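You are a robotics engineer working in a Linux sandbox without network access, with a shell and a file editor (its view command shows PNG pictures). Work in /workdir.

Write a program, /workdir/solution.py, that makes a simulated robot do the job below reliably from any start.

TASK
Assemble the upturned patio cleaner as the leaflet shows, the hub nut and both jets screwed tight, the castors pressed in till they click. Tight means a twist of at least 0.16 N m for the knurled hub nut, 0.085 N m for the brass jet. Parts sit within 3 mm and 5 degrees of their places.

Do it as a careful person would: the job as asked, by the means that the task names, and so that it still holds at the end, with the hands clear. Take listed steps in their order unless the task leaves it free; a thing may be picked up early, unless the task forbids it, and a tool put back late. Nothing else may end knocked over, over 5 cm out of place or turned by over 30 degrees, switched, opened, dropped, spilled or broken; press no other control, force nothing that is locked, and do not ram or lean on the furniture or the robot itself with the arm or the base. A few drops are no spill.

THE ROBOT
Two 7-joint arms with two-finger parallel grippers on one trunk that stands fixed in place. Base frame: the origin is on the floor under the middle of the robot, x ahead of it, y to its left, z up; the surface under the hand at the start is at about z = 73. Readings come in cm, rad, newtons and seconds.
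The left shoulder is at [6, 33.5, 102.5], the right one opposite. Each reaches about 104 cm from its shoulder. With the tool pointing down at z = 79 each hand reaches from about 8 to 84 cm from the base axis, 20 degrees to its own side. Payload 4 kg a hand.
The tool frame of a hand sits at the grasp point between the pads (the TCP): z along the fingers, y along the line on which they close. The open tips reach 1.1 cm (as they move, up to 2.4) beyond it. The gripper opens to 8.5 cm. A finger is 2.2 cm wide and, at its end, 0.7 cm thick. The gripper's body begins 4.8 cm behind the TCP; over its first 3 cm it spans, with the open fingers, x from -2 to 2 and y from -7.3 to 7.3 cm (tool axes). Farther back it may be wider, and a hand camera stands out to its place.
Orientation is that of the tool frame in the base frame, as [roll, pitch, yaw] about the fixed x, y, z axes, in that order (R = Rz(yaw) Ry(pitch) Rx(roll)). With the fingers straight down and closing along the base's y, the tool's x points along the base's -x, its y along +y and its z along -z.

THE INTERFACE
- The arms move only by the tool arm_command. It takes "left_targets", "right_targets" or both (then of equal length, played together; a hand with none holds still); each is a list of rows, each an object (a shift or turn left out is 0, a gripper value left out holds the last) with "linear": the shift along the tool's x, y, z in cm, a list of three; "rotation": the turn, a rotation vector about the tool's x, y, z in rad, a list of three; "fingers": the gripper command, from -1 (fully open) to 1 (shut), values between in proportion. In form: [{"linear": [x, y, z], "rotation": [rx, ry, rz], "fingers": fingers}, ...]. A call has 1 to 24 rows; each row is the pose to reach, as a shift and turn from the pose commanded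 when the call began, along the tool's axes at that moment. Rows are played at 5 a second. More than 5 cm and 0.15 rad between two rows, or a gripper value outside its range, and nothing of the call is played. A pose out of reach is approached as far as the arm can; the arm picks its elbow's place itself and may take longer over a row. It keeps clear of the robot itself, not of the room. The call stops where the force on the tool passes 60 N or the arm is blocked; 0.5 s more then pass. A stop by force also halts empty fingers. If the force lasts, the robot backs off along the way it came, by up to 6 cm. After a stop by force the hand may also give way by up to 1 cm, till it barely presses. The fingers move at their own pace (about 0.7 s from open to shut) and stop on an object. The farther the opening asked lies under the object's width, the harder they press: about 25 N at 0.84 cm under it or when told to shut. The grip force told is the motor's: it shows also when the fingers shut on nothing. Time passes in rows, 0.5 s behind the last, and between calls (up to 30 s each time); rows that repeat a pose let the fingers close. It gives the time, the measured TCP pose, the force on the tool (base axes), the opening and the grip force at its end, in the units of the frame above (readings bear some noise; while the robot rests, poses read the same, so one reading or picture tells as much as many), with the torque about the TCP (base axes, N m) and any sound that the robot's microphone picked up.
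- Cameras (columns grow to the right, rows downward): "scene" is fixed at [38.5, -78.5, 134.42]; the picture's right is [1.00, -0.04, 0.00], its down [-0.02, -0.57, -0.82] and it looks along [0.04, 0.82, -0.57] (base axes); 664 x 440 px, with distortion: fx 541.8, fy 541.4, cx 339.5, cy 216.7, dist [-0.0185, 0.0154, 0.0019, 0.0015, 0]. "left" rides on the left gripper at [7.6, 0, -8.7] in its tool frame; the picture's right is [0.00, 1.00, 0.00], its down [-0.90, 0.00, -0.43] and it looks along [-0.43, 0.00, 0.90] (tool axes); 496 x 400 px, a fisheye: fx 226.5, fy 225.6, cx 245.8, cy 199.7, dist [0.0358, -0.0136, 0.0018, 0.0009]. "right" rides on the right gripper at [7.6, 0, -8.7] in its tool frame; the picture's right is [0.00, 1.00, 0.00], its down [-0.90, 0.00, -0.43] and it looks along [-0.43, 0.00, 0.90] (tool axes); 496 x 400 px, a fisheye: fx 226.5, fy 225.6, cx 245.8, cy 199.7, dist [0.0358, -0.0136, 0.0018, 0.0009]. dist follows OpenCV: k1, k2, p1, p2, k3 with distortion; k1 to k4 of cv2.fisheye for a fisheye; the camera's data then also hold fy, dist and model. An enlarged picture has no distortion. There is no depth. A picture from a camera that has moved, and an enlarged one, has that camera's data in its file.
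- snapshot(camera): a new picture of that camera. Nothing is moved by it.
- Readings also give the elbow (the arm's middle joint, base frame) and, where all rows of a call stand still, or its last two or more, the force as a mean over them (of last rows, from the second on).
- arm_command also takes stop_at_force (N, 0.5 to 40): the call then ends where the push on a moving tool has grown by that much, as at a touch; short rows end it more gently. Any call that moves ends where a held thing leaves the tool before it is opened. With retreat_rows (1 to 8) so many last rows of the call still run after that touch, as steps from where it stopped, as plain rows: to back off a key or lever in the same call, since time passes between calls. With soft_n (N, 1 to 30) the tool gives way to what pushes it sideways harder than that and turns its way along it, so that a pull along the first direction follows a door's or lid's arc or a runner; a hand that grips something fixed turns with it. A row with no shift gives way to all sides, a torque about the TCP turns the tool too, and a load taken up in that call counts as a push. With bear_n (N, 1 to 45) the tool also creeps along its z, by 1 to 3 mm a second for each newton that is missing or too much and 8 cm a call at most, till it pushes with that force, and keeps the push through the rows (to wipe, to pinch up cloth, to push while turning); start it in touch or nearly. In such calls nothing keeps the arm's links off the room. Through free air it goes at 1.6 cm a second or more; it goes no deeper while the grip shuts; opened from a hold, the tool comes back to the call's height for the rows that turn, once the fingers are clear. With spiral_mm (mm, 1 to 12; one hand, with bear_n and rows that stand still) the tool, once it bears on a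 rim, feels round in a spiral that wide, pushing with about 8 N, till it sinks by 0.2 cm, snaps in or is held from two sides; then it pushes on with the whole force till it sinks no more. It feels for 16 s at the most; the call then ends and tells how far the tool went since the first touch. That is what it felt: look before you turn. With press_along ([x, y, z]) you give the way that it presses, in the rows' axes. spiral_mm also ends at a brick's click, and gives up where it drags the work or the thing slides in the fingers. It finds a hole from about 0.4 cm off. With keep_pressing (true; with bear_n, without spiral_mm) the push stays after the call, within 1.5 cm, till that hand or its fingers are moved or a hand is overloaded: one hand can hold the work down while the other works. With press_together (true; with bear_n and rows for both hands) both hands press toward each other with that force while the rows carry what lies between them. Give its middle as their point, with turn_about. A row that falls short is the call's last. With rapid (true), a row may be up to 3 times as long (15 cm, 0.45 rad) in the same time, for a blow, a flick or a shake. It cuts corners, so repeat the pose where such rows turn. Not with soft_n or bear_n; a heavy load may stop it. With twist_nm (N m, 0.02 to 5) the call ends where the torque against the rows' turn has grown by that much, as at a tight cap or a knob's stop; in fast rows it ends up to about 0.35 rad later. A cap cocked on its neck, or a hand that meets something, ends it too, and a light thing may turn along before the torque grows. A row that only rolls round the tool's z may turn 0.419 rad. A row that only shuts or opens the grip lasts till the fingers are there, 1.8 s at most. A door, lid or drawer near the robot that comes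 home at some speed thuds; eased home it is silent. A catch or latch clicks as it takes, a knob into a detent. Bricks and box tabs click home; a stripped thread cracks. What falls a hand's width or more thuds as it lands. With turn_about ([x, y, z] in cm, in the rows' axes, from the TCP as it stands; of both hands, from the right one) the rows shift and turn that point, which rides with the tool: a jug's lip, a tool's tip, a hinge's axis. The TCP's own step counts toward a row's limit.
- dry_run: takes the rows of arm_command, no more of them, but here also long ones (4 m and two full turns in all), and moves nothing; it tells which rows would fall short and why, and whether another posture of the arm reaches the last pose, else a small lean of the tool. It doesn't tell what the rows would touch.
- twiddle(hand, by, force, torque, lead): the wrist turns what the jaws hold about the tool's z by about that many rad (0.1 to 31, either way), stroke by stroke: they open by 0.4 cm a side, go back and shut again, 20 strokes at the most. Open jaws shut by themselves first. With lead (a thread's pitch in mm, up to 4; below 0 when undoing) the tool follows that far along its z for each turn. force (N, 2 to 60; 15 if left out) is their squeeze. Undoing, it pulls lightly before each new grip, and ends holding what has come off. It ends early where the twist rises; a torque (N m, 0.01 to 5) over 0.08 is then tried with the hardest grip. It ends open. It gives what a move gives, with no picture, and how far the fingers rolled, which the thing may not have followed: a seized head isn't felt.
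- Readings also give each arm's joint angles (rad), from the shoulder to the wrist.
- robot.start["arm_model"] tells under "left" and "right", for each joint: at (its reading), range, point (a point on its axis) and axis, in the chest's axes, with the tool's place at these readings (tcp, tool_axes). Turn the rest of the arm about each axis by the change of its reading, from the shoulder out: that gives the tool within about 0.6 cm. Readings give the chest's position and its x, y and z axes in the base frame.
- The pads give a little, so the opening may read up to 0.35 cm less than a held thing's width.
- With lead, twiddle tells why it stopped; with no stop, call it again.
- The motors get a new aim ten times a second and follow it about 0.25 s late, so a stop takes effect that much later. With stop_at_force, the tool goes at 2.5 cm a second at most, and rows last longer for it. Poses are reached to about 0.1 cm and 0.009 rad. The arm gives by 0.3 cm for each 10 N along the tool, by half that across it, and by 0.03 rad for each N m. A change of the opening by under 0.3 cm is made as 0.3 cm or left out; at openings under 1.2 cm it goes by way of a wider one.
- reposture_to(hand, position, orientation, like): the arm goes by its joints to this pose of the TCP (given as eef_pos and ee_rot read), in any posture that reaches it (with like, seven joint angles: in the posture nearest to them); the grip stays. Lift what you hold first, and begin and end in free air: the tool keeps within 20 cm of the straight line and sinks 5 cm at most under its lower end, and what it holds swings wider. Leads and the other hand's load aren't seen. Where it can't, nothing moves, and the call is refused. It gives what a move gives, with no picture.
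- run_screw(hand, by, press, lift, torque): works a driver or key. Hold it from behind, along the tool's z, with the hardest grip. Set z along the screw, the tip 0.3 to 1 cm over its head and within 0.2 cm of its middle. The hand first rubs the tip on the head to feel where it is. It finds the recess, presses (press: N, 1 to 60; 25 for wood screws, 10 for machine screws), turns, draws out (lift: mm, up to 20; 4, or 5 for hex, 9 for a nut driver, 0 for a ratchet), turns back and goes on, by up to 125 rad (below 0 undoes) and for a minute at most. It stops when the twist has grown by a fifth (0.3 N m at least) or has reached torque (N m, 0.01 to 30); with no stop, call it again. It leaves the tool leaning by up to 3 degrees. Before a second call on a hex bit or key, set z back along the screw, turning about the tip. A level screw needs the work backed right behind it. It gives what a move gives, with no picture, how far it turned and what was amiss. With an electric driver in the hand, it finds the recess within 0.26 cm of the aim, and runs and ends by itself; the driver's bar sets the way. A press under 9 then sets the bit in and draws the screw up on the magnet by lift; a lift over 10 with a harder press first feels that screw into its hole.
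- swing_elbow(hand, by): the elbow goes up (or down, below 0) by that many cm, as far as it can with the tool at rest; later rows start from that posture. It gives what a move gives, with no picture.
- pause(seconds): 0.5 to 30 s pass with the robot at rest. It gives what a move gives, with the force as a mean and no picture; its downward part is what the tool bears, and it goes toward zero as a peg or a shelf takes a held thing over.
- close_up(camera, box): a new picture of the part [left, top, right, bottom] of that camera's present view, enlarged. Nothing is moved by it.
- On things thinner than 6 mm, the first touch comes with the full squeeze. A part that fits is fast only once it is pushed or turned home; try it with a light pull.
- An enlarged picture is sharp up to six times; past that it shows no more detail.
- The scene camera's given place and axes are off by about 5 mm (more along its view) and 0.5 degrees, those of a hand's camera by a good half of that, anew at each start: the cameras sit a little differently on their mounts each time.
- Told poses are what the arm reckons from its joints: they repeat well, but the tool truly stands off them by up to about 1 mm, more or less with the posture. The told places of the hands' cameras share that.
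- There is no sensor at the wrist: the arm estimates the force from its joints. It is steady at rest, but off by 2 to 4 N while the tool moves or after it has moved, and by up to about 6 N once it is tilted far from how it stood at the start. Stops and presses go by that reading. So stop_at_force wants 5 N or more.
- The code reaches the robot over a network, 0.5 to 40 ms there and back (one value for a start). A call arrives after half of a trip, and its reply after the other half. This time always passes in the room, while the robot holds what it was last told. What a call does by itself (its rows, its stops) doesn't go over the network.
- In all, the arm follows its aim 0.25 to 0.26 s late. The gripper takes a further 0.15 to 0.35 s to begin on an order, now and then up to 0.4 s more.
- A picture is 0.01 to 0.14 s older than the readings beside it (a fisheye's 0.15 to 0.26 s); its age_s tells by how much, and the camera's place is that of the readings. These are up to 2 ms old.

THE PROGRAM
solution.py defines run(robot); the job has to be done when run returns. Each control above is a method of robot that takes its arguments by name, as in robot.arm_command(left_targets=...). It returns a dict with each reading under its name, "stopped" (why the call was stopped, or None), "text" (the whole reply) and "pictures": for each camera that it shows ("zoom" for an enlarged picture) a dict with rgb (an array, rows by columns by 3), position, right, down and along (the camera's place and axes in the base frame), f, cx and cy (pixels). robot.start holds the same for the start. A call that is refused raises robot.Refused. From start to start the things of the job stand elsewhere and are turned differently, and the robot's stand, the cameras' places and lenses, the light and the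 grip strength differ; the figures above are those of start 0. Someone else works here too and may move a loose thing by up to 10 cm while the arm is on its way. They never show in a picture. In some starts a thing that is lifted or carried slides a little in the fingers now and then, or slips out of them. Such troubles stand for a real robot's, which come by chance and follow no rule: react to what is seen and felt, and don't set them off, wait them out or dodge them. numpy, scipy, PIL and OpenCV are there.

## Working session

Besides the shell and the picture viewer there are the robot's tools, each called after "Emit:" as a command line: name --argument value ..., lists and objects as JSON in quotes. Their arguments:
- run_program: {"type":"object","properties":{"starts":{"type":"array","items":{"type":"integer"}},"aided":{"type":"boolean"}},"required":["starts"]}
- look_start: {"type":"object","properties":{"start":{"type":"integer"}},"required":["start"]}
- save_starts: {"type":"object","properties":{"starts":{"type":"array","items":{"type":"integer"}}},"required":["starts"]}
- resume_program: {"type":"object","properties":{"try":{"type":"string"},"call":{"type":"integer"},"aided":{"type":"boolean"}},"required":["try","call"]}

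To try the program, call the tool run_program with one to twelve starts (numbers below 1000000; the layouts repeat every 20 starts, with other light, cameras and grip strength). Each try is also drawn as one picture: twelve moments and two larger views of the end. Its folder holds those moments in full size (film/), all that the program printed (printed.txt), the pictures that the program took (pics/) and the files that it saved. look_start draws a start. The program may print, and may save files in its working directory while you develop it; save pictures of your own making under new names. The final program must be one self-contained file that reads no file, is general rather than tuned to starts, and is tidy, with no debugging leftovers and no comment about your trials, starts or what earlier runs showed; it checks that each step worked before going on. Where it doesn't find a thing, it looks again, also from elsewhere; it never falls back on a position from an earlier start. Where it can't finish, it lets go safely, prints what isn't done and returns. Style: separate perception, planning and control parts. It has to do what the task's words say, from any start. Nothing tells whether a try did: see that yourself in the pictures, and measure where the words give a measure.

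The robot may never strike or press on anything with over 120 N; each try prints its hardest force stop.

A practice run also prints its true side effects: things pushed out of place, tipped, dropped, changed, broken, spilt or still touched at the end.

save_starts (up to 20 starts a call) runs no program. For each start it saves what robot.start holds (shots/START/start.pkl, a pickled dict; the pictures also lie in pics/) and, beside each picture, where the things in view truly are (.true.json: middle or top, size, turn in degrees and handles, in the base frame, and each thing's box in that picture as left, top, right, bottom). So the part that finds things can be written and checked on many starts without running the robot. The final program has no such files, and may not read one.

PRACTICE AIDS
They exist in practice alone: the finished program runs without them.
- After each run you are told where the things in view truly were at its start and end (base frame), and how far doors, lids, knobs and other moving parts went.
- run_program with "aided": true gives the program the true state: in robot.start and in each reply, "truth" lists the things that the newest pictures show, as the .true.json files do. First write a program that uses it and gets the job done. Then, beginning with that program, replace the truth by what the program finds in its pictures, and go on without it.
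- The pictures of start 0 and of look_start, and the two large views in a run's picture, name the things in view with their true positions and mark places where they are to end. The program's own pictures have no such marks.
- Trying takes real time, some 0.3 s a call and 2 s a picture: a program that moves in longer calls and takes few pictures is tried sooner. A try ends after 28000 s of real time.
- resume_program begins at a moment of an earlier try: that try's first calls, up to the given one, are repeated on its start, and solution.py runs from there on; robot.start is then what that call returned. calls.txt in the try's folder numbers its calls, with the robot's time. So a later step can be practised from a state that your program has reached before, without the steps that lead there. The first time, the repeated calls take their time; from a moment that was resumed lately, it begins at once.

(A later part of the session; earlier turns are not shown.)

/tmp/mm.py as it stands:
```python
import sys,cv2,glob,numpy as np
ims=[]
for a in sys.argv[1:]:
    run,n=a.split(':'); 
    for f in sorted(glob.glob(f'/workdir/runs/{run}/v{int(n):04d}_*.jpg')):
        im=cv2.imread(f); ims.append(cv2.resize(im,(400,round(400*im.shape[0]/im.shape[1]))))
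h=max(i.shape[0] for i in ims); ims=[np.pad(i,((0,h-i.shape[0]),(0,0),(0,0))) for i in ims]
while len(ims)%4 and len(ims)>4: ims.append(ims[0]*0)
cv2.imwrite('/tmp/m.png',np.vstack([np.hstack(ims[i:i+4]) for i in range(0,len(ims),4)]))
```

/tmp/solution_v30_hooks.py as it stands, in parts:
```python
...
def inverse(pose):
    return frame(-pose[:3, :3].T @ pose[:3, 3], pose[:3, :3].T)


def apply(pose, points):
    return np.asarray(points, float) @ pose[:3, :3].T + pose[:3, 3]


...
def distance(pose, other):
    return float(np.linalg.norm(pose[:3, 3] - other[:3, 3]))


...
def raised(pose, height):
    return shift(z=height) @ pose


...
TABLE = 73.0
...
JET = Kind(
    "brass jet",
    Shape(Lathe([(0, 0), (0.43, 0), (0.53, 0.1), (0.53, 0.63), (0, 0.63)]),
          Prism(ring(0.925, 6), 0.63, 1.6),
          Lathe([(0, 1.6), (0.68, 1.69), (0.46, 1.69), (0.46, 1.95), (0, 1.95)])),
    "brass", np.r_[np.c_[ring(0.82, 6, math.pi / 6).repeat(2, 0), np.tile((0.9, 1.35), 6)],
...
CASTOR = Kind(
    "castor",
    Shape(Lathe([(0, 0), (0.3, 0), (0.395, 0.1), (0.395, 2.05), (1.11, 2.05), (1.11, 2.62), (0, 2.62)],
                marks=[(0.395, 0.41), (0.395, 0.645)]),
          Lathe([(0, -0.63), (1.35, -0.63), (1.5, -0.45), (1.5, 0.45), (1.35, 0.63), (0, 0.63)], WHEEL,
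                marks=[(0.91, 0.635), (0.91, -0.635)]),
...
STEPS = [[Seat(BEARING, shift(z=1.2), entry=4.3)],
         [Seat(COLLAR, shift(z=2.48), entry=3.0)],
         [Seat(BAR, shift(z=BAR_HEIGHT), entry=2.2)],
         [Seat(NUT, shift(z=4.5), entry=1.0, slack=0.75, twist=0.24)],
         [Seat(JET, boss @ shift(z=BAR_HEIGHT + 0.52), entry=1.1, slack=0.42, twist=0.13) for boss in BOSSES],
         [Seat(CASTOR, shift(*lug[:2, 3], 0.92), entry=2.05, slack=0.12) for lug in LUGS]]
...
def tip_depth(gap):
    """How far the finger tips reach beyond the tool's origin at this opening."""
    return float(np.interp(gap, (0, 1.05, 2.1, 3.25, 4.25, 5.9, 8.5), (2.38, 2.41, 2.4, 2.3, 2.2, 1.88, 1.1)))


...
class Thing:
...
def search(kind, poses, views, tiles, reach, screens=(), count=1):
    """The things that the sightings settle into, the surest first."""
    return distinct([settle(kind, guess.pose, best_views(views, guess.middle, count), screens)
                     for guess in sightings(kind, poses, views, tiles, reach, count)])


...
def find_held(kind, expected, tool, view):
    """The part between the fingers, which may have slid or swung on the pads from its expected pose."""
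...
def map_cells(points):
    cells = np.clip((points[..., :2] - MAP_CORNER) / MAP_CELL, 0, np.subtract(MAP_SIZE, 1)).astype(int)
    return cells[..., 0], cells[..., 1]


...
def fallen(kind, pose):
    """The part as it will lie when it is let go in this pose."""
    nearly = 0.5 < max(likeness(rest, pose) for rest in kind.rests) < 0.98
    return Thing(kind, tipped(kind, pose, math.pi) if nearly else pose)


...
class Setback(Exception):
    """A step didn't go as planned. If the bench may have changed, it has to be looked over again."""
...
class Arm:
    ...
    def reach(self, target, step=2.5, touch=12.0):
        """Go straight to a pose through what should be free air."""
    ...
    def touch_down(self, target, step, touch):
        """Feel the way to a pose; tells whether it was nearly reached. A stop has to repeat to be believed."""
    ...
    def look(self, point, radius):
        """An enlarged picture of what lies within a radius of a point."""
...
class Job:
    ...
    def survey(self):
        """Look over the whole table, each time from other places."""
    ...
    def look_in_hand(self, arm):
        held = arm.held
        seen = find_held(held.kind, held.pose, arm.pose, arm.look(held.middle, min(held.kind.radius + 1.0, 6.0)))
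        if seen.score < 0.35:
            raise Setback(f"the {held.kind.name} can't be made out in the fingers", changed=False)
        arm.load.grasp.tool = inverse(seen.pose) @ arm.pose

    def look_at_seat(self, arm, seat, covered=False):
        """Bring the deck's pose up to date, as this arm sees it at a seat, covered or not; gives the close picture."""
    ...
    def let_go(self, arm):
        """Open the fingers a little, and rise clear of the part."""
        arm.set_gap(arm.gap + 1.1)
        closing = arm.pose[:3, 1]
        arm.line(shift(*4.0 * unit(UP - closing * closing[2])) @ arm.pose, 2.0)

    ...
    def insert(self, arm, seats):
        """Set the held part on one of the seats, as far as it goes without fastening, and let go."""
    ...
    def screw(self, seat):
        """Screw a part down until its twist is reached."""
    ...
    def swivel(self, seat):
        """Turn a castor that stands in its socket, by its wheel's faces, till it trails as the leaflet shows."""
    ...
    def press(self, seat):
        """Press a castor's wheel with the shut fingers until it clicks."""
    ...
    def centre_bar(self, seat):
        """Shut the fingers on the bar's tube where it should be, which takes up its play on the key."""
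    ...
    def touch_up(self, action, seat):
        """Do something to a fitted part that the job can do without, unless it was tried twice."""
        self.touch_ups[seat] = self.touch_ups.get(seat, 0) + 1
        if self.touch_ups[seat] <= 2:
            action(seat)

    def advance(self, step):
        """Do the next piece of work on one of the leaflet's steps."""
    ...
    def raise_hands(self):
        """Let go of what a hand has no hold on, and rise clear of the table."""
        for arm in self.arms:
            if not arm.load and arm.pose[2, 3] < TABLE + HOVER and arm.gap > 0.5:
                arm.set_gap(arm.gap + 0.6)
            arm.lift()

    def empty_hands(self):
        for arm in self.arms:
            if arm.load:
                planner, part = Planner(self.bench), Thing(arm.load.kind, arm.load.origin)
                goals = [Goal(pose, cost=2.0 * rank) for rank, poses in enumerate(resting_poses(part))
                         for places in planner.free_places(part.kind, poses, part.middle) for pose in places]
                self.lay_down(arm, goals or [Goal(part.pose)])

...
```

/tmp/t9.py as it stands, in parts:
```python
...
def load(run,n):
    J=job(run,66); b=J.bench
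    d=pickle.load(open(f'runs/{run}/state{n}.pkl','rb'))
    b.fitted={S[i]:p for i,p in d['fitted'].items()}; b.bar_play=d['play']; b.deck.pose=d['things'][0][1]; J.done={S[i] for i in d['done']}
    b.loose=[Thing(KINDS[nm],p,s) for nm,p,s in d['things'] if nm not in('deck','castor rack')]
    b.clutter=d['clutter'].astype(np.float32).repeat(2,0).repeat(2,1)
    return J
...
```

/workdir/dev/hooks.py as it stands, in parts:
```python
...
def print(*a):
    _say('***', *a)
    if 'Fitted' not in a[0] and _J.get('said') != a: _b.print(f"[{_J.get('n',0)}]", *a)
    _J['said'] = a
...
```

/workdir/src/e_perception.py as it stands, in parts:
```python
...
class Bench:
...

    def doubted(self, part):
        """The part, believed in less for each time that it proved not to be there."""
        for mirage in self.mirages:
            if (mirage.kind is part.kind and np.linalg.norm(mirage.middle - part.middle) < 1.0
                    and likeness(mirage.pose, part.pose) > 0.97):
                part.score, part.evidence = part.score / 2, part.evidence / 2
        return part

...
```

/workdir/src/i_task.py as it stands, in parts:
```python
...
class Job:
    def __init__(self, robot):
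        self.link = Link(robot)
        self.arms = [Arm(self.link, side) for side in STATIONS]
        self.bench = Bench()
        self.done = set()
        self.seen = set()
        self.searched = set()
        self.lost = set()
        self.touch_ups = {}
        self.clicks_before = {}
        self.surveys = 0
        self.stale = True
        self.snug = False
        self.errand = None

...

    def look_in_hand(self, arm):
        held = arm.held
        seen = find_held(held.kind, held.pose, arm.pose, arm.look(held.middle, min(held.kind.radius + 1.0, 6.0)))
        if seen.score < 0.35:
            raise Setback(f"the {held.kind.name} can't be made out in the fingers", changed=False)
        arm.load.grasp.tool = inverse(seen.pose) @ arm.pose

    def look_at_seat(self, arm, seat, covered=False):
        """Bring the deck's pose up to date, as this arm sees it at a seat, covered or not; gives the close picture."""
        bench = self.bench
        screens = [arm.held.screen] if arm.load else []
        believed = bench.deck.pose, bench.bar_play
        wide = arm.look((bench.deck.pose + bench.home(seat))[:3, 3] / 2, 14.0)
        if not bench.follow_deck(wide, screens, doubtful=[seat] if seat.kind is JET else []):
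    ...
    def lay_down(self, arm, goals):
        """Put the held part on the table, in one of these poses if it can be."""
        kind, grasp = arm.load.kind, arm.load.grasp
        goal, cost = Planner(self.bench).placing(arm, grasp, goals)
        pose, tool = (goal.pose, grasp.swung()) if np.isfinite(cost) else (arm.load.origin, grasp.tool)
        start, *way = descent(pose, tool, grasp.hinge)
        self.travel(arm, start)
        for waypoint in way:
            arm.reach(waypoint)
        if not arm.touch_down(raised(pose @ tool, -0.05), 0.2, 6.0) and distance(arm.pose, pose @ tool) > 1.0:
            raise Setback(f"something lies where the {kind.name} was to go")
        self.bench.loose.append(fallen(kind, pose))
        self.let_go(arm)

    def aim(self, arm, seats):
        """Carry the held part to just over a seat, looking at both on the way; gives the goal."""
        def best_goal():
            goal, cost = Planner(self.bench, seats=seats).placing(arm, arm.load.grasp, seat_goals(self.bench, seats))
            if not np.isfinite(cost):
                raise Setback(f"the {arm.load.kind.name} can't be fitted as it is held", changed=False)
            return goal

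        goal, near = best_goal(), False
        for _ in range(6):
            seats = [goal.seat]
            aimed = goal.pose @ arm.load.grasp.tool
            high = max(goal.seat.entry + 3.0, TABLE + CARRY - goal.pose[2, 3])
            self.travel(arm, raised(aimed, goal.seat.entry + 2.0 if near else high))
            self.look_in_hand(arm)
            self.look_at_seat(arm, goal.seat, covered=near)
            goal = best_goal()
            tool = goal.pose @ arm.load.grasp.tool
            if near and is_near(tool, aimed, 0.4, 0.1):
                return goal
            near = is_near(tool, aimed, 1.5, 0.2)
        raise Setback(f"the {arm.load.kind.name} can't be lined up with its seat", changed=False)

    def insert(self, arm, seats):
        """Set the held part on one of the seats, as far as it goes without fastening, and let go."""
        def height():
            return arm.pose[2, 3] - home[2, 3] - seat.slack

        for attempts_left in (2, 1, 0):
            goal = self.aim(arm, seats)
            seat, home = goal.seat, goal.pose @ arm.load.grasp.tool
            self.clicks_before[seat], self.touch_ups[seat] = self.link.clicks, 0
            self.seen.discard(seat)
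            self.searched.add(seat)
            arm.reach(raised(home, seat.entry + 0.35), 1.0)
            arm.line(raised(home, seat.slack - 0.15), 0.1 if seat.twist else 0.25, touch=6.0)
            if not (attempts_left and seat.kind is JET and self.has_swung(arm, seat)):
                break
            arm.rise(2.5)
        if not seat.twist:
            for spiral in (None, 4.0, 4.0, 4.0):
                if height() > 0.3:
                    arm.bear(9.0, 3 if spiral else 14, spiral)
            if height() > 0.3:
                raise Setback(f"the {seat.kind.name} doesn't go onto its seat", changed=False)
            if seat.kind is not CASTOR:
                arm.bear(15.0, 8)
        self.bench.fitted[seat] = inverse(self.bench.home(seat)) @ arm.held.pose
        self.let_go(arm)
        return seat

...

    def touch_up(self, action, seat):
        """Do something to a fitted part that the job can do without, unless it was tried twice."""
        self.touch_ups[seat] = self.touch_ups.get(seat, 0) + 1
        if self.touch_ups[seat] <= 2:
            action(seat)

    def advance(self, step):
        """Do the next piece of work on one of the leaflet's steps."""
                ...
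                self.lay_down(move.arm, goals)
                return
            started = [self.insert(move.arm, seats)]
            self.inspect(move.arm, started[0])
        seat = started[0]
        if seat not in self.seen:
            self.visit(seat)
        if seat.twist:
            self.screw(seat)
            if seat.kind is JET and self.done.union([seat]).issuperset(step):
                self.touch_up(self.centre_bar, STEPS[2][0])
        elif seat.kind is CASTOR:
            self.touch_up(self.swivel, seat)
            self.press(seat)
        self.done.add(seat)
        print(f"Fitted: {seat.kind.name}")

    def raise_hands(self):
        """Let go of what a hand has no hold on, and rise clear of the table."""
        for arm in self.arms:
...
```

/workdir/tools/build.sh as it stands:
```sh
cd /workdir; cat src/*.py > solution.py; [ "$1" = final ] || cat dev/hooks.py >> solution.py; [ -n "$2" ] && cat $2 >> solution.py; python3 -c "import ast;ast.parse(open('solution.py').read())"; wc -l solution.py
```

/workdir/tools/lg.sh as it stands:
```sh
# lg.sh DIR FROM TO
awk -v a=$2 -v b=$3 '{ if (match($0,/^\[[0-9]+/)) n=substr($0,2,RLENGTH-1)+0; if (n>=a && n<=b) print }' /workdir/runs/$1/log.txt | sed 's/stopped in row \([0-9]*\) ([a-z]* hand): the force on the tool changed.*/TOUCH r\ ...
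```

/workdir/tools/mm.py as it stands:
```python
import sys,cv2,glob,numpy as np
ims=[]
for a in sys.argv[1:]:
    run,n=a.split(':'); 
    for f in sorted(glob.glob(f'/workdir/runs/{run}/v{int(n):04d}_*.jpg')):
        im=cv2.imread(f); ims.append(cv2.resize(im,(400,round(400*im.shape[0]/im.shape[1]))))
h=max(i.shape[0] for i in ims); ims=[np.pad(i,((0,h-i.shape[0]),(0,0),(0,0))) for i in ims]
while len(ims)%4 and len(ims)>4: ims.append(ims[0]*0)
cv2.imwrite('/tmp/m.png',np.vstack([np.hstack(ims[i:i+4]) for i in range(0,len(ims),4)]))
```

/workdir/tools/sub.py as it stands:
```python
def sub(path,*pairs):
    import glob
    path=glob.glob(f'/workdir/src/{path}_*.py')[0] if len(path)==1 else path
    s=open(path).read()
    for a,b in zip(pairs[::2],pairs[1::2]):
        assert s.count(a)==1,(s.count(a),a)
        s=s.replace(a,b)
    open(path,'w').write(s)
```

```bash
cd /workdir; sh tools/lg.sh 052_start167 330 420 170 | grep -v " part \| held "; python3 tools/mm.py 052_start167:392 052_start167:397 052_start167:406 2>/dev/null
```

```text
[333] CHOOSE brass jet [40. 18. 73.8] left cost 2.01 w1.85 grasp 1.23 spare 1.4 pick tilt 55u camyaw -150 place tilt 35d camyaw 172 [52.05 -0.02 76.87] seat
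[334] YAWS deck 175.0 bar off -3.0
[334] TRUE patio cleaner deck [44.2 1.1 75.9] 175.0 tilt 0
[334] TRUE ball bearing [44.2 1.1 74.8] 91.0 tilt 0
[334] TRUE seal collar [44.3 1. 75.9] -142.0 tilt 0
[334] TRUE spray bar [44.2 1.1 76.9] 172.0 tilt 1
[334] TRUE knurled hub nut [44.2 1.1 78.3] -2.0 tilt 0
[334] TRUE castor [ 45.3 -23.4 74. ] -26.0 tilt 92
[334] TRUE castor [ 48.3 -14.8 74. ] -98.0 tilt 92
[334] TRUE castor [25.7 -0.5 74. ] -34.0 tilt 92
[334] TRUE castor [ 56.5 -26.5 74. ] -149.0 tilt 92
[334] TRUE brass jet [40. 18. 73.8] 120.0 tilt 90
[334] TRUE brass jet [36.5 2.1 77.7] -144.0 tilt 1
[356] seat s0.77 [ 0.31 0.08 0.03 0. -0. -0. ] deckz 73.01 | deck s0.56 [-0.16 -0.06 -0.08 -0. ] play -1.1
[361] seat s0.78 [ 0.29 0.1 0.05 0. -0. -0.01] deckz 73.03 | deck s0.55 [-0.25 -0.12 -0.03 -0. ] play -1.1
[363] TRUE brass jet [36.6 2.1 78.2] -144.0 tilt 2
[365] swung False | deck s0.51 [-0.31 -0.07 -0.09 0. ] play -0.7
[365] release [0. 0.02 0.37] F [0.2, 0.2, 5.2]
[366] YAWS deck 175.0 bar off -2.0
[366] TRUE brass jet [52. 0.1 78.3] 82.0 tilt 0
[370] seat s0.77 [ 0.08 0.01 0.02 0. 0. -0.01] deckz 73.01 | deck s0.55 [-0.31 -0.05 -0.06 -0. ] play -0.2
[370] stance brass jet [-0.07 -0.01 0.5 ] lean 0.006 yaw 30 s0.79
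[376] seat s0.84 [-0.08 0. 0.07 0. 0. -0. ] deckz 73.05 | deck s0.64 [-0.02 0.04 -0.03 0.04] play -3.0
[376] stance brass jet [0.03 0.01 0.52] lean 0.010 yaw 30 s0.78
[380] YAWS deck 175.0 bar off -1.0
[380] twiddle {'by': 7.0} [51.86, 0.17, 80.06] F [0.4, 0.6, -0.8] gap 2.48 fingers rolled: 6.999 | strokes: 3
[383] YAWS deck 175.0 bar off -3.0
[383] twiddle {'by': 7.0} [51.96, -0.01, 79.97] F [-1.1, 0.6, 0.2] gap 2.48 fingers rolled: 6.999 | strokes: 4
[386] YAWS deck 175.0 bar off -2.0
[386] TRUE brass jet [52. 0.1 77.9] 85.0 tilt 0
[386] twiddle {'by': 7.0} [51.97, -0.12, 80.03] F [0.0, -1.4, -0.3] gap 2.48 fingers rolled: 4.555 | strokes: 4 | stopped: TIGHT
[387] YAWS deck 175.0 bar off -3.0
[387] twiddle {'by': 1.0} [51.93, -0.15, 80.04] F [-0.4, -0.2, 0.4] gap 2.48 fingers rolled: 0.035 | strokes: 2 | stopped: TIGHT
[392] seat s0.84 [ 0.04 -0.01 0.06 -0. 0. 0. ] deckz 73.07 | deck s0.66 [ 0.01 0.02 -0.05 -0. ] play -3.4
[392] stance brass jet [-0.02 -0.02 0.12] lean 0.012 yaw 30 s0.86
[397] seat s0.77 [ 0.02 -0. 0.03 0. -0. 0. ] deckz 73.00 | deck s0.63 [ 0.03 0.02 -0.09 -0. ] play -3.4
[400] YAWS deck 175.0 bar off 0.0
[400] TRUE brass jet [52. 0.5 77.9] 85.0 tilt 0
[400] TRUE brass jet [36.4 1.7 77.9] -141.0 tilt 0
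[406] seat s0.77 [ 0. -0.01 0.02 0. -0. 0. ] deckz 73.00 | deck s0.62 [-0. 0.03 -0.02 0. ] play 0.2
[406] *** Fitted: brass jet
```

```bash
cd /workdir; python3 - <<'EOF'
import sys; sys.path.insert(0,'tools')
from sub import sub
sub('i','''        for waypoint in way:
            arm.reach(waypoint)
        if not arm.touch_down(raised(pose @ tool, -0.05), 0.2, 6.0) and distance(arm.pose, pose @ tool) > 1.0:
            raise Setback(f"something lies where the {kind.name} was to go")
        self.bench.loose.append(fallen(kind, pose))
''','''        if all(arm.touch_down(waypoint, 2.5, 12.0) for waypoint in way):
            arm.touch_down(raised(pose @ tool, -0.05), 0.2, 6.0)
        if distance(arm.pose, pose @ tool) > 1.0:
            if grasp.hinge is None and self.hangs_to_table(arm):
                self.let_go(arm)
                raise Setback(f"the {kind.name} had swung in the fingers")
            self.bench.note_obstacle(Thing(kind, pose))
            raise Setback(f"something lies where the {kind.name} was to go", changed=False)
        self.bench.loose.append(fallen(kind, pose))
''')
sub('i','''    def look_in_hand(self, arm):
        held = arm.held
        seen = find_held(held.kind, held.pose, arm.pose, arm.look(held.middle, min(held.kind.radius + 1.0, 6.0)))
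        if seen.score < 0.35:
            raise Setback(f"the {held.kind.name} can't be made out in the fingers", changed=False)
        arm.load.grasp.tool = inverse(seen.pose) @ arm.pose
''','''    def look_in_hand(self, arm):
        """The held part, as the hand's camera shows it."""
        held = arm.held
        return find_held(held.kind, held.pose, arm.pose, arm.look(held.middle, min(held.kind.radius + 1.0, 6.0)))

    def hangs_to_table(self, arm):
        """Look whether the held part has swung on the pads, where it is long enough to touch the table then."""
        pads = apply(arm.pose, (0, 0, tip_depth(arm.gap) - 0.5))
        if pads[2] - np.linalg.norm(apply(arm.pose, arm.load.bulk) - pads, axis=1).max() > TABLE + 1.0:
            return False
        seen = self.look_in_hand(arm)
        return seen.score < 0.5 or seen.bottom < TABLE + 0.4
''')
sub('i','''            self.look_in_hand(arm)
            self.look_at_seat(arm, goal.seat, covered=near)
''','''            seen = self.look_in_hand(arm)
            if seen.score < 0.35:
                raise Setback(f"the {seen.kind.name} can't be made out in the fingers", changed=False)
            arm.load.grasp.tool = inverse(seen.pose) @ arm.pose
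            self.look_at_seat(arm, goal.seat, covered=near)
''')
sub('i','''            self.screw(seat)
            if seat.kind is JET and self.done.union([seat]).issuperset(step):
                self.touch_up(self.centre_bar, STEPS[2][0])
        elif seat.kind is CASTOR:
            self.touch_up(self.swivel, seat)
            self.press(seat)
        self.done.add(seat)
        print(f"Fitted: {seat.kind.name}")
''','''            self.screw(seat)
        elif seat.kind is CASTOR:
            self.swivels[seat] = self.swivels.get(seat, 0) + 1
            if self.swivels[seat] <= 2:
                self.swivel(seat)
            self.press(seat)
        self.done.add(seat)
        print(f"Fitted: {seat.kind.name}")
        if seat.kind in (JET, CASTOR) and self.done.issuperset(step):
            self.centre_bar(STEPS[2][0])
''')
sub('i','''    def touch_up(self, action, seat):
        """Do something to a fitted part that the job can do without, unless it was tried twice."""
        self.touch_ups[seat] = self.touch_ups.get(seat, 0) + 1
        if self.touch_ups[seat] <= 2:
            action(seat)

''','')
sub('i','self.touch_ups = {}','self.swivels = {}')
sub('i','self.clicks_before[seat], self.touch_ups[seat] = self.link.clicks, 0','self.clicks_before[seat], self.swivels[seat] = self.link.clicks, 0')
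sub('e','''    def doubted(self, part):''','''    def note_obstacle(self, part):
        """Note that something was felt where this part was to lie."""
        self.clutter = self.clutter.copy()
        self.clutter[map_cells(apply(part.pose, part.kind.shape.cloud))] = 4.0

    def doubted(self, part):''')
EOF
grep -n "touch_up" src/* dev/*; grep -n "def tip_depth" -A6 src/c_models*; cat > /tmp/body2.py <<'EOF'
def body(job):
    with contextlib.suppress(Setback):
        try: job.advance(STEPS[5])
        except Setback as s: print('Setback', s, s.changed); job.stale = s.changed
    job.raise_hands()
    if job.stale: job.survey()
    job.empty_hands()
EOF
python3 tools/res.py 050_start170 723 /tmp/body2.py
```

```text
205:def tip_depth(gap):
206-    """How far the finger tips reach beyond the tool's origin at this opening."""
207-    return float(np.interp(gap, (0, 1.05, 2.1, 3.25, 4.25, 5.9, 8.5), (2.38, 2.41, 2.4, 2.3, 2.2, 1.88, 1.1)))
208-
209-
210-def finger_boxes(gap):
211-    """Boxes, in the tool's frame, round both fingers' pads, backs, knuckles and links."""
2804 solution.py
```

Emit:
resume_program --try "050_start170" --call 723 --aided true

```text
start 170: the program ran to its end; ended at 1395 s after 76 calls; force stops 0; side effects: none; picture: runs/053_start170/film.png
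truly, at the start (base frame, cm): patio cleaner deck middle [48.0, 8.5, 75.9], turned -90.0 degrees; ball bearing middle [53.3, 29.1, 73.6], turned 139.0 degrees; seal collar middle [29.0, 11.8, 73.4], turned 55.0 degrees; spray bar middle [39.8, 32.3, 73.6], turned -24.0 degrees; knurled hub nut middle [31.8, 4.9, 73.7], turned -57.0 degrees; castor middle [63.1, 12.3, 74.0], turned 86.0 degrees; castor middle [40.8, 23.2, 74.0], turned -2.0 degrees; castor middle [31.6, 18.5, 74.0], turned 113.0 degrees; castor middle [58.2, -17.6, 74.0], turned -117.0 degrees; brass jet middle [44.3, -5.3, 73.8], turned 104.0 degrees; brass jet middle [63.3, -2.1, 73.8], turned -115.0 degrees; cup seal middle [49.8, -23.8, 73.4], turned -90.0 degrees; hollow dowel middle [56.5, -24.0, 73.6], turned -90.0 degrees; cup seal middle [42.9, -24.1, 73.4], turned -90.0 degrees; seal retainer middle [49.7, -30.4, 73.5], turned -90.0 degrees; hollow dowel middle [56.5, -30.5, 73.6], turned -90.0 degrees
truly, at the end (base frame, cm): patio cleaner deck middle [47.9, 7.9, 75.9], turned -90.0 degrees; ball bearing middle [47.9, 7.9, 74.8], turned 119.0 degrees; seal collar middle [47.9, 8.0, 75.9], turned 72.0 degrees; spray bar middle [47.9, 7.9, 76.9], turned -90.0 degrees; knurled hub nut middle [47.9, 7.9, 78.3], turned -27.0 degrees; castor middle [63.1, 12.3, 74.0], turned 86.0 degrees; castor middle [40.2, 24.7, 75.9], turned 24.0 degrees; castor middle [38.0, -2.6, 76.9], turned -90.0 degrees; castor middle [57.9, -2.5, 76.9], turned -89.0 degrees; brass jet middle [47.9, 15.7, 77.9], turned 178.0 degrees; brass jet middle [47.9, 0.1, 77.9], turned -15.0 degrees; brown mailer right front ear middle [31.4, 51.0, 73.1], turned to -0.0 degrees (shut 90.0, open 0.0); brown mailer right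 outer wall middle [38.7, 49.8, 73.1], turned to -0.0 degrees (shut 90.0, open 0.0); brown mailer right wall top middle [38.7, 46.7, 73.1], turned to -0.0 degrees (shut 90.0, open 0.0); brown mailer right inner wall middle [38.7, 43.7, 73.1], turned to -0.0 degrees (shut 90.0, open 0.0); brown mailer front wall middle [31.3, 61.5, 73.1], turned to 0.0 degrees (shut 90.0, open 0.0)
truly, parts that move: brown mailer right inner wall turns from 90 (shut) to 0 (open) degrees: -0 at the start, -0 to -0 on the way, -0 at the end; brown mailer right wall top turns from 90 (shut) to 0 (open) degrees: -0 at the start, -0 to -0 on the way, -0 at the end; brown mailer right outer wall turns from 90 (shut) to 0 (open) degrees: -0 at the start, -0 to -0 on the way, -0 at the end; brown mailer right front ear turns from 90 (shut) to 0 (open) degrees: -0 at the start, -0 to -0 on the way, -0 at the end; brown mailer right back ear turns from 90 (shut) to 0 (open) degrees: 0 at the start, 0 to 0 on the way, 0 at the end; brown mailer right lid wing turns from 90 (shut) to 0 (open) degrees: 0 at the start, 0 to 0 on the way, 0 at the end; brown mailer front wall turns from 90 (shut) to 0 (open) degrees: 0 at the start, 0 to 0 on the way, 0 at the end
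[736] Setback the castor left the fingers True
```

```bash
cd /workdir; sh tools/lg.sh 053_start170 720 820 200 | grep -v "TRUE.*\(deck\|bearing\|collar\|bar\|nut\|jet\)"; ls runs/053_start170/film
```

```text
[723] CHOOSE castor [40.66 23.09 73.9 ] left cost 4.15 w2.29 grasp 1.26 spare 1.4 pick tilt 17d camyaw -77 place tilt 17d camyaw 45 [39.79 24.03 74.07] STOPOVER
[724] YAWS deck -90.0 bar off 0.0
[724] TRUE castor [63.1 12.3 74. ] 86.0 tilt 92
[724] TRUE castor [40.8 23.2 74. ] -2.0 tilt 92
[724] TRUE castor [38. -2.6 76.9] -90.0 tilt 0
[724] TRUE castor [57.9 -2.5 76.9] -89.0 tilt 0
[728] part castor s0.80 lean 92 [40.7 23.18 73.92] [0.04 0.09 0.03 0.02 0.01 0. ]
[732] part castor s0.74 lean 92 [40.71 23.18 73.91] [ 0.01 0. -0.02 0. 0. -0. ]
[736] TRUE castor [40.2 24.7 75.9] 24.0 tilt 168
[736] {} [40.11, 23.84, 83.12] F [0.0, -0.2, -1.2] gap 0.0 stopped in row 5 (left hand): the held thing left the tool; the commanded pose is now the measured one
[736] *** Setback the castor left the fingers True
[799] seat s0.51 [-0.08 0.04 0.14 -0.01 -0. -0. ] deckz 73.11 
[799] seat s0.49 [ 0.14 0.08 0.12 -0. -0.02 -0. ] deckz 73.10 
[799] seat s0.58 [-0.09 0.09 0.05 -0.01 -0. -0. ] deckz 73.03 
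[799] survey True votes 0.45 
 deck 47.9,7.8,75.8 91 lean 0 s0.52 
 castor rack 47.2,-8.1,74.1 -0 lean 1 s0.92 
 castor 63.0,12.2,73.9 -94 lean 94 s0.63
00_0s.png
01_30s.png
02_97s.png
03_124s.png
04_177s.png
05_223s.png
06_437s.png
07_546s.png
08_777s.png
09_965s.png
10_1280s.png
11_1395s.png
```

View /workdir/runs/053_start170/film.png

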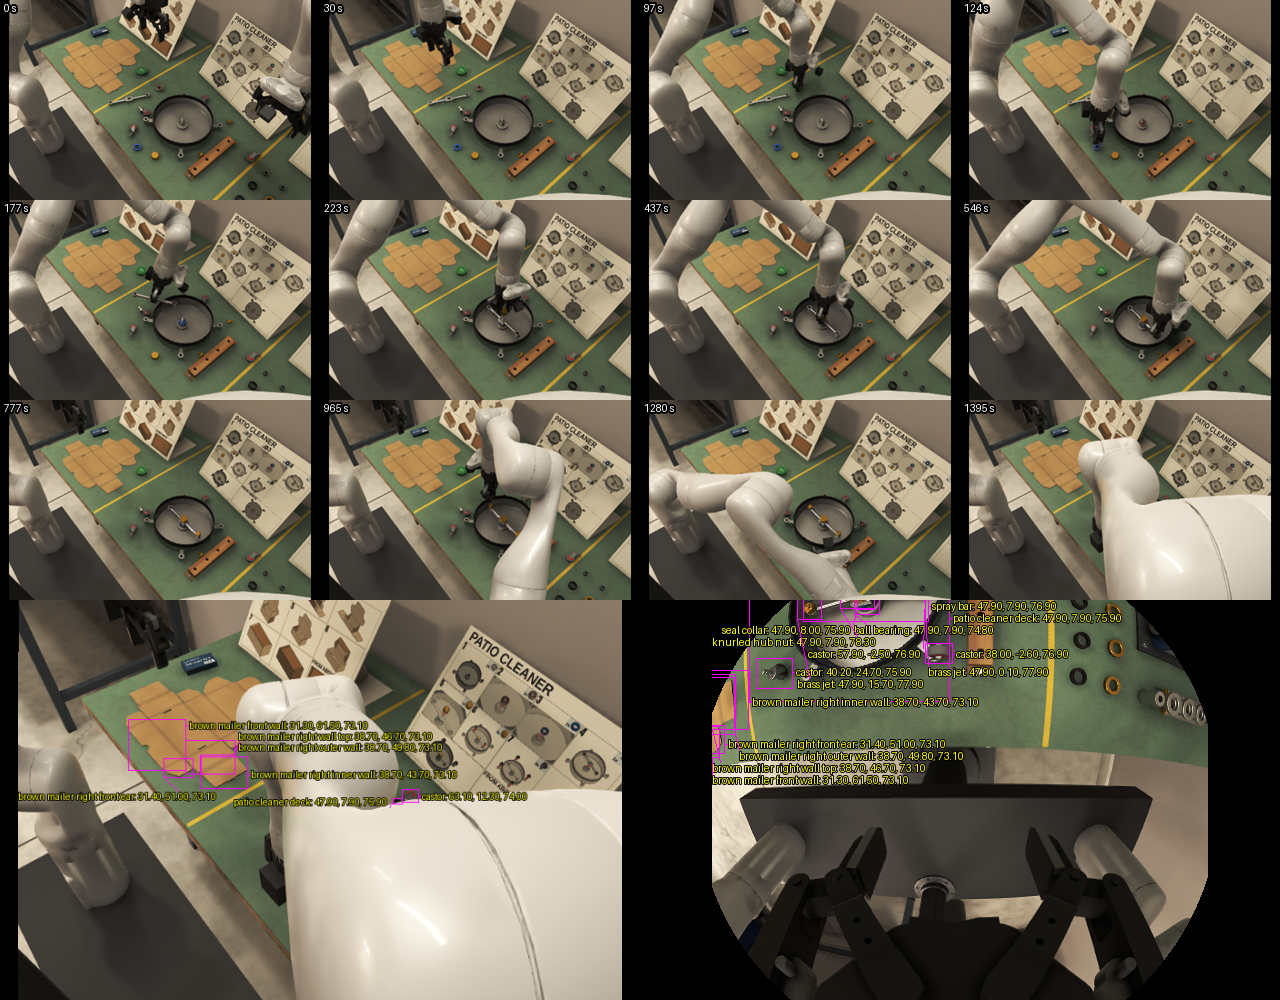

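```bash
cd /workdir; cat > /tmp/cnt2.py <<'EOF'
import glob,re,collections,numpy as np
C=collections.defaultdict(lambda:[0,0,[]])
for f in sorted(glob.glob('runs/0[2-5]*_start*/log.txt')):
    L=open(f).read().split('\n')
    if '040_' in f: continue
    idx=[i for i,l in enumerate(L) if 'CHOOSE' in l]
    for i,j in zip(idx,idx[1:]+[len(L)]):
        l=L[i]
        if 'SLIDE' in l: continue
        m=re.search(r'CHOOSE (.*?) \[.* w([\d.]+) grasp ([\d.]+)',l)
        seg=L[i+1:j]
        if any("otherwise than" in s or "isn't where it was" in s for s in seg): continue
        key=(m[1],'STOP' if 'STOPOVER' in l else 'seat',round(float(m[2])*5)/5)
        bad=any('left the fingers' in s or 'was stopped' in s or 'fingers missed' in s or 'something lies' in s or 'as it is held' in s for s in seg)
        C[key][0]+=1; C[key][1]+=bad
        if bad: C[key][2].append(f[5:-8].replace('start','')+':'+l[1:5].strip())
for k in sorted(C): print(k,C[k][0],C[k][1],C[k][2][:5] if k[1]=='STOP' else '')
EOF
python3 /tmp/cnt2.py; sed -n 95,186p src/c_models*
```

```text
('ball bearing', 'STOP', 3.2) 3 0 []
('ball bearing', 'seat', 3.2) 122 12 
('blue collar', 'STOP', 2.8) 1 0 []
('blue collar', 'seat', 0.0) 3 0 
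('blue collar', 'seat', 2.8) 114 3 
('brass jet', 'STOP', 1.8) 37 0 []
('brass jet', 'STOP', 2.0) 43 3 ['027_49:665', '035_85:1057', '035_85:1130']
('brass jet', 'STOP', 2.2) 9 1 ['035_85:1203']
('brass jet', 'seat', 0.0) 2 0 
('brass jet', 'seat', 1.6) 6 0 
('brass jet', 'seat', 1.8) 200 16 
('castor', 'STOP', 0.8) 7 1 ['046_150:904']
('castor', 'STOP', 2.2) 7 2 ['050_170:723', '053_170:723']
('castor', 'STOP', 3.0) 84 6 ['027_43:510', '027_45:563', '037_103:519', '042_125:577', '042_127:623']
('castor', 'STOP', 4.2) 2 0 []
('castor', 'STOP', 4.4) 13 0 []
('castor', 'STOP', 5.8) 4 0 []
('castor', 'STOP', 6.0) 45 2 ['046_150:812', '050_166:719']
('castor', 'seat', 3.0) 314 10 
('hub nut', 'STOP', 2.8) 10 0 []
('hub nut', 'seat', 2.8) 96 3 
('spray bar', 'STOP', 0.8) 1 0 []
('spray bar', 'STOP', 1.2) 1 0 []
('spray bar', 'STOP', 2.0) 3 1 ['036_83:380']
('spray bar', 'STOP', 2.2) 23 0 []
('spray bar', 'STOP', 3.6) 1 0 []
('spray bar', 'seat', 2.2) 99 2 
          *(Lathe([(0, 0), (0.97, 0), (0.97, 1.2), (0.685, 1.2), (0.585, 1.1), (0.585, 0.37), (0, 0.37)], boss)
            for boss in BOSSES),
          *(Lathe([(0, 1.3), (0.52, 1.3), (0.52, 7), (0, 7)], side @ shift(z=0.57) @ turn(y=QUARTER))
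            for side in yaws(2))),
    "bare", np.r_[grid((-8.6, -7, -4, -1, 1, 4, 7, 8.6), [0.0], (-0.01, 1.2)), grid((-1, 0, 1), (-1.15, 1.15), [0.6])],
    rests=yaws(60, math.pi),
    falls=[*all_round(upside_down(1.2), 120)[:60], *all_round(on_edge(1.14, 1.18), 120)],
    grips=[Grip(shift(z=0.59), 2.28, (1.0, 0.55))], keep_off=0.25)
BAR_SWING = 16.6
BOSS_GRIPS = [Grip(boss @ shift(z=0.6), 1.94, (0.0, 0.55)) for boss in BOSSES]

NUT = Kind(
    "hub nut",
    Shape(Lathe([(0, 1.1), (0.42, 1.1), (0.42, 0), (1.38, 0), (1.38, 1.26), (1.21, 1.47), (0, 1.47)])),
    "gleam", np.r_[spots(0.5, 1.48), spots(0.9, -0.01), spots(1.39, 0.7)[::2]],
    rests=[np.eye(4)], falls=[upside_down(1.47), *all_round(on_edge(1.38, 1.47), 24)],
    grips=round_grips(1.39, 0.05, 1.25), keep_off=0.3)

JET = Kind(
    "brass jet",
    Shape(Lathe([(0, 0), (0.43, 0), (0.53, 0.1), (0.53, 0.63), (0, 0.63)]),
          Prism(ring(0.925, 6), 0.63, 1.6),
          Lathe([(0, 1.6), (0.68, 1.69), (0.46, 1.69), (0.46, 1.95), (0, 1.95)])),
    "brass", np.r_[np.c_[ring(0.82, 6, math.pi / 6).repeat(2, 0), np.tile((0.9, 1.35), 6)],
                   grid((-0.2, 0.2), (-0.2, 0.2), (-0.01, 1.96))],
    rests=all_round(on_edge(0.8, 1.95), 30),
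    falls=[yaw @ rest for rest in (np.eye(4), upside_down(1.95)) for yaw in yaws(4, math.pi / 3)],
    rolls=(0.0, math.pi / 6),
    grips=[Grip(yaw @ shift(z=1.115), width, (half, 0.48))
           for yaw, (width, half) in zip(yaws(6, math.pi), [(1.6, 0.4), (1.85, 0.0)] * 3)],
    keep_off=0.1)

WHEEL = shift(-0.81, 0, 4.31) @ turn(x=QUARTER)
FORK = [(-0.81, 2.62), (0.77, 2.62), (-0.44, 4.81), (-1.12, 4.8), (-1.31, 4.21)]
CASTOR = Kind(
    "castor",
    Shape(Lathe([(0, 0), (0.3, 0), (0.395, 0.1), (0.395, 2.05), (1.11, 2.05), (1.11, 2.62), (0, 2.62)],
                marks=[(0.395, 0.41), (0.395, 0.645)]),
          Lathe([(0, -0.63), (1.35, -0.63), (1.5, -0.45), (1.5, 0.45), (1.35, 0.63), (0, 0.63)], WHEEL,
                marks=[(0.91, 0.635), (0.91, -0.635)]),
          Prism(FORK, 0.77, 0.905, turn(x=QUARTER)), Prism(FORK, -0.905, -0.77, turn(x=QUARTER))),
    "red", apply(WHEEL, spots(0.74, 0.65, -0.65)),
    rests=[rest for side in (-0.085, math.pi + 0.085)
           for rest in all_round(shift(z=0.935) @ turn(x=-0.03 - QUARTER) @ turn(z=side) @ shift(0.6, 0, -2.9), 36)],
    perches=all_round(shift(z=0.15), 24), rolls=tuple(np.arange(12) * math.pi / 6),
    grips=[Grip(shift(*WHEEL[:3, 3]) @ turn(z=QUARTER), 3.0, (0.42, 0.0))],
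    keep_off=2.9, wobble=0.12)

RACK = Kind(
    "castor rack",
    Shape(Prism(rectangle(10.15, 1.7), 0, 2.18), Prism(rectangle(11.58, 1.7), 0, 0.1),
          *(Lathe([(0.43, 2.18), (0.43, 2.181)], shift(x)) for x in (-8.4, -2.8, 2.8, 8.4)),
          *(Lathe([(0, 0.1), (0.5, 0.1), (0.5, 0.5), (0, 0.5)], shift(x)) for x in (-10.9, 10.9))),
    "wood", grid(np.arange(-9.5, 10, 3.8), (-1.1, 1.1), (2.2,)), rests=yaws(60, math.pi))

LUGS = [turn(z=math.pi / 4) @ side @ shift(14.0) for side in yaws(4)]
BOWL = Lathe([(0, 0), (11.05, 0), (11.05, 4.47), (11.27, 4.47), (11.27, 5.65), (10.85, 5.65),
              (DECK_WALL, DECK_FLOOR), (0, DECK_FLOOR)])
HUB = [Lathe([(0, DECK_FLOOR), (2.2, DECK_FLOOR), (2.2, 1.63), (2.1, 1.73), (1.72, 1.73), (1.62, 1.63), (1.62, 1.15),
              (0.733, 1.15), (0.733, 3.13), (0.633, 3.23), (0, 3.23)]),
       Prism(rectangle(0.585, 0.38), 3.23, 4.35),
       Lathe([(0, 4.35), (0.387, 4.35), (0.387, 5.43), (0, 5.43)])]
SOCKETS = [solid for lug in LUGS for solid in (
    Lathe([(0.42, 0.52), (0.99, 0.52), (0.99, 2.92), (0.5, 2.92), (0.42, 2.84)], lug),
    Prism(rectangle(1.1, 0.685), 0.98, 2.26, lug @ shift(-1.95)))]
DECK = Kind("deck", Shape(BOWL, *HUB, *SOCKETS),
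            "bare", spots(6.0, DECK_FLOOR + 0.05), rests=yaws(45, QUARTER))
ROUND_OF_DECK = dataclasses.replace(DECK, shape=Shape(BOWL), rests=[np.eye(4)])


@dataclasses.dataclass(eq=False)
class Seat:
    """A part's place in the deck's frame.

    The part may first touch when it is entry above it, and rests slack above it until it is fastened.
    """

    kind: Kind
    place: np.ndarray
    entry: float
    slack: float = 0.0
    twist: float = 0.0

    @property
    def swings(self):
        """Whether it goes along with the bar's play on the spindle's key."""
        return self.kind in (BAR, JET)


BAR_HEIGHT = 3.28
THREAD_LEAD_MM = 1.25
STEPS = [[Seat(BEARING, shift(z=1.2), entry=4.3)],
```

```bash
cd /workdir; cat tools/pl.py; cat /tmp/t9.py | head -30; sed -n 1,75p src/c_models*; grep -n "def tint_shares" -A22 src/d_vision*
```

```text
import sys,glob,pickle,types,time,math,numpy as np
sys.path.insert(0,'/workdir/tools')
np.set_printoptions(suppress=True,precision=2,linewidth=200)
M=types.ModuleType('sol'); sys.modules['sol']=M
for f in sorted(glob.glob('/workdir/src/*.py')): exec(compile(open(f).read(),f,'exec'),M.__dict__)
globals().update({k:v for k,v in M.__dict__.items() if not k.startswith('__')})
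KINDS={k.name:k for k in M.__dict__.values() if isinstance(k,Kind) and k is not ROUND_OF_DECK}
def job(run,n=None):
    s=int(run.split('start')[1])%20
    fs=sorted(glob.glob(f'/workdir/runs/{run}/bench*.pkl'),key=lambda f:int(f.split('bench')[1][:-4]))
    f=fs[0] if n is None else min(fs,key=lambda f:abs(int(f.split('bench')[1][:-4])-n))
    d=pickle.load(open(f,'rb'))
    J=Job(types.SimpleNamespace(start=pickle.load(open(f'/workdir/shots/{s}/start.pkl','rb'))))
    b=J.bench; b.clutter=d['clutter'].astype(np.float32); b.first_clutter=pickle.load(open(fs[0],'rb'))['clutter']
    for name,pose,score in d['things']:
        t=Thing(KINDS[name],pose,score)
        if name=='deck': b.deck=t
        elif name=='castor rack': b.rack=[t]
        elif score==1:
            seat=min((s for st in STEPS for s in st if s.kind is t.kind),key=lambda s:distance(b.home(s),pose))
            b.fitted[seat]=inverse(b.home(seat))@pose; J.done.add(seat)
        else: b.loose.append(t)
    import cv2,os
    for a in J.arms:
        a.mount=d['mounts'][a.side]
        fs=sorted(glob.glob(f'/workdir/runs/{run}/pics/000_{a.side}.png'))
        if fs: a.gains=white_balance(cv2.imread(fs[0])[:,:,::-1])
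        else: print('no start picture')
    return J
def tl(T): return f"tilt {math.degrees(math.acos(np.clip(-T[2,2],-1,1))):.0f}{'u' if T[2,0]>0 else 'd'} yaw {math.degrees(heading(T[:3,0])):.0f}"
import sys; sys.path.insert(0,'/workdir/tools')
from pl import *
S=[s for st in STEPS for s in st]
def load(run,n):
    J=job(run,66); b=J.bench
    d=pickle.load(open(f'runs/{run}/state{n}.pkl','rb'))
    b.fitted={S[i]:p for i,p in d['fitted'].items()}; b.bar_play=d['play']; b.deck.pose=d['things'][0][1]; J.done={S[i] for i in d['done']}
    b.loose=[Thing(KINDS[nm],p,s) for nm,p,s in d['things'] if nm not in('deck','castor rack')]
    b.clutter=d['clutter'].astype(np.float32).repeat(2,0).repeat(2,1)
    return J
if __name__=='__main__':
    J=load('042_start130',287); b=J.bench
    part=b.loose_of(JET)[0]; seats=[s for s in STEPS[4] if s not in J.done]
    P=Planner(b,part,seats); print(part.middle,'covers',P.relief.covers(part))
    floors=[(part.pose,73.09)]
    gs=list(makeshift_grasps(part,part.pose,floors)); print(len(gs))
    for spare in (1.4,.7):
      for g in gs:
        T=part.pose@g.tool
        if abs(T[0,1])>.9 and abs(T[2,2])>.9 and T[1,0]>0:
            pts=apply(T,hand_points(round(g.width,1),round(g.width+spare,1))); c=map_cells(pts); h=pts[:,2]-73
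            i=(P.relief.tight[c]-h).argmax()
            if spare<1: print(tl(T),T[:3,3],f'w{g.width:.2f} c{g.cost:.2f}',round(P.relief.cost(pts),2),pts[i])


# ======================================================================================
# What the things look like (cm; z runs up from each part's lowest face as it is fitted)
# ======================================================================================

TABLE = 73.0
DECK_FLOOR = 0.35
DECK_WALL = 10.8
QUARTER = math.pi / 2


@dataclasses.dataclass(eq=False)
class Grip:
    """Two faces to hold a part by. The frame lies midway between them, its y across them."""

    place: np.ndarray
    width: float
    patch: tuple


@dataclasses.dataclass(eq=False)
class Kind:
    """A sort of thing: its shape, spots of its colour, and the ways it can be held.

    rests are its usual poses on the table, perches those in the rack, and falls those it may drop into.
    rolls are the turns about its own axis that change its looks.
    The pads stay keep_off above its lowest face as it is fitted.
    """

    name: str
    shape: Shape
    tint: str
    spots: np.ndarray
    rests: list
    perches: list = ()
    falls: list = ()
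    rolls: tuple = (0.0,)
    grips: list = ()
    keep_off: float = 0.0
    wobble: float = 0.01

    def middle(self):
        return (self.shape.cloud.min(0) + self.shape.cloud.max(0)) / 2

    def radius(self):
        return np.linalg.norm(self.shape.cloud - self.middle, axis=1).max()


def yaws(count, period=2 * math.pi):
    return [turn(z=period * index / count) for index in range(count)]


def all_round(rest, count):
    return [yaw @ rest for yaw in yaws(count)]


def spots(radius, *heights):
    return np.vstack([np.c_[ring(radius, 10), np.full(10, z)] for z in heights])


def round_grips(radius, bottom, top):
    return [Grip(yaw @ shift(z=(bottom + top) / 2), 2 * radius, (0.0, (top - bottom) / 2))
            for yaw in yaws(12, math.pi)]


def on_edge(radius, height):
    return shift(z=radius) @ turn(x=QUARTER) @ shift(z=-height / 2)


def upside_down(height):
    return shift(z=height) @ turn(x=math.pi)

200:def tint_shares(kind, pose, views, offsets, screens=()):
201-    """For each shift of the pose: the share of the kind's visible spots that show its colour."""
202-    found, total = np.zeros(len(offsets)), 0
203-    for view in views:
204-        points = apply(pose, kind.spots[in_sight(kind.spots, pose, view, [(kind.shape, pose), *screens])])
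205-        if len(points):
206-            found += sample(view.tints[kind.tint], view.project(points + offsets[:, None])).sum(1)
207-            total += len(points)
208-    return found / max(total, 1)
209-
210-
211-def refine(shape, pose, views, stiffness, reaches, screens=(), spacing=0.12, anchor=None, pivot=(0, 0, 0)):
212-    """Draw the pose to the pictures' edges. Stiffness (6 x 6, about the pivot) holds it to the anchor."""
213-    anchor = (pose if anchor is None else anchor) @ shift(*pivot)
214-    for reach in reaches:
215-        seen = [(view, *visible_edges(shape, pose, view, spacing, screens)) for view in views]
216-        seen = [(view, points - pivot, tangents) for view, points, tangents in seen if len(points)]
217-        pose = pose @ shift(*pivot)
218-        for _ in range(6 if seen else 0):
219-            rows, offsets = (np.concatenate(part) for part in
220-                             zip(*(edge_equations(view, pose, *edges, reach) for view, *edges in seen)))
221-            trust = 1 / (4 * reach) ** 2
222-            step = np.linalg.solve(trust * rows.T @ rows + stiffness,
```

```bash
cd /workdir; grep -n "^class View" -A45 src/d_vision*; ls tools; ls runs/053_start170/pics | head -5; ls runs/053_start170/pics | wc -l; grep -ln "pics/" tools/*.py /tmp/t*.py | head
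```

```text
27:class View:
28-    """An enlarged picture from a hand's camera, with the fields that shapes are matched to."""
29-
30-    def __init__(self, picture, mount=None, covers=(), gains=1.0):
31-        self.rgb = np.asarray(picture["rgb"], np.uint8)
32-        self.gains = gains
33-        self.pose = camera_pose(picture) @ (np.eye(4) if mount is None else mount)
34-        self.focal = picture["f"]
35-        self.centre = np.array([picture["cx"], picture["cy"]])
36-        self.clear = np.zeros(self.rgb.shape[:2], np.uint8)
37-        self.clear[3:-3, 3:-3] = 1
38-        for corners in covers:
39-            self.paint(self.clear, corners, 0, 0.04)
40-
41-    @property
42-    def eye(self):
43-        return self.pose[:3, 3]
44-
45-    def project(self, points):
46-        local = apply(inverse(self.pose), points)
47-        return self.focal * local[..., :2] / np.maximum(local[..., 2:], 0.5) + self.centre
48-
49-    def scale(self, pose, points):
50-        """Pixels for each centimetre at the middle of some points in a pose's frame."""
51-        return self.focal / max(np.dot(apply(pose, points.mean(0)) - self.eye, self.pose[:3, 2]), 1.0)
52-
53-    def shows(self, points):
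54-        return sample(self.clear, self.project(points)) > 0
55-
56-    def paint(self, mask, points, value, border):
57-        """Fill the outline of some points, and a border in cm round it, in a mask of the picture."""
58-        outline = cv2.convexHull(np.clip(self.project(points), -1e4, 1e4).round().astype(np.int32))
59-        cv2.fillConvexPoly(mask, outline, value)
60-        cv2.polylines(mask, [outline], True, value, max(1, round(2 * border * self.scale(np.eye(4), points))))
61-
62-    @functools.cached_property
63-    def tints(self):
64-        """Masks of the colours that tell the things apart."""
65-        smooth = cv2.GaussianBlur(self.rgb.astype(np.float32), (0, 0), 1.0)
66-        balanced = smooth * self.gains
67-        balanced += np.clip((smooth - 210) / 25, 0, 1) * (balanced.max(2, keepdims=True) - balanced)
68-        red, green, blue = np.moveaxis(np.log(balanced + 12), 2, 0)
69-        warm, cool = red - green, blue - green
70-        table = (warm + cool < -0.16) & (warm > -0.27) & (warm < 0.03) & (cool > -0.39) & (cool < -0.09)
71-        if table.any():
72-            table &= green < np.percentile(green[table], 90) + 0.12
build.sh
crop.py
dv.py
geo.py
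last.sh
lay.py
lg.sh
lint.py
logs.py
mc.py
mm.py
mont.py
pl.py
res.py
sheet.py
slips.py
stats.py
sub.py
sv.py
vw.py
773_zoom.json
773_zoom.png
778_zoom.json
778_zoom.png
783_zoom.json
86
tools/crop.py
tools/lay.py
tools/pl.py
tools/sv.py
tools/vw.py
/tmp/t16.py
```

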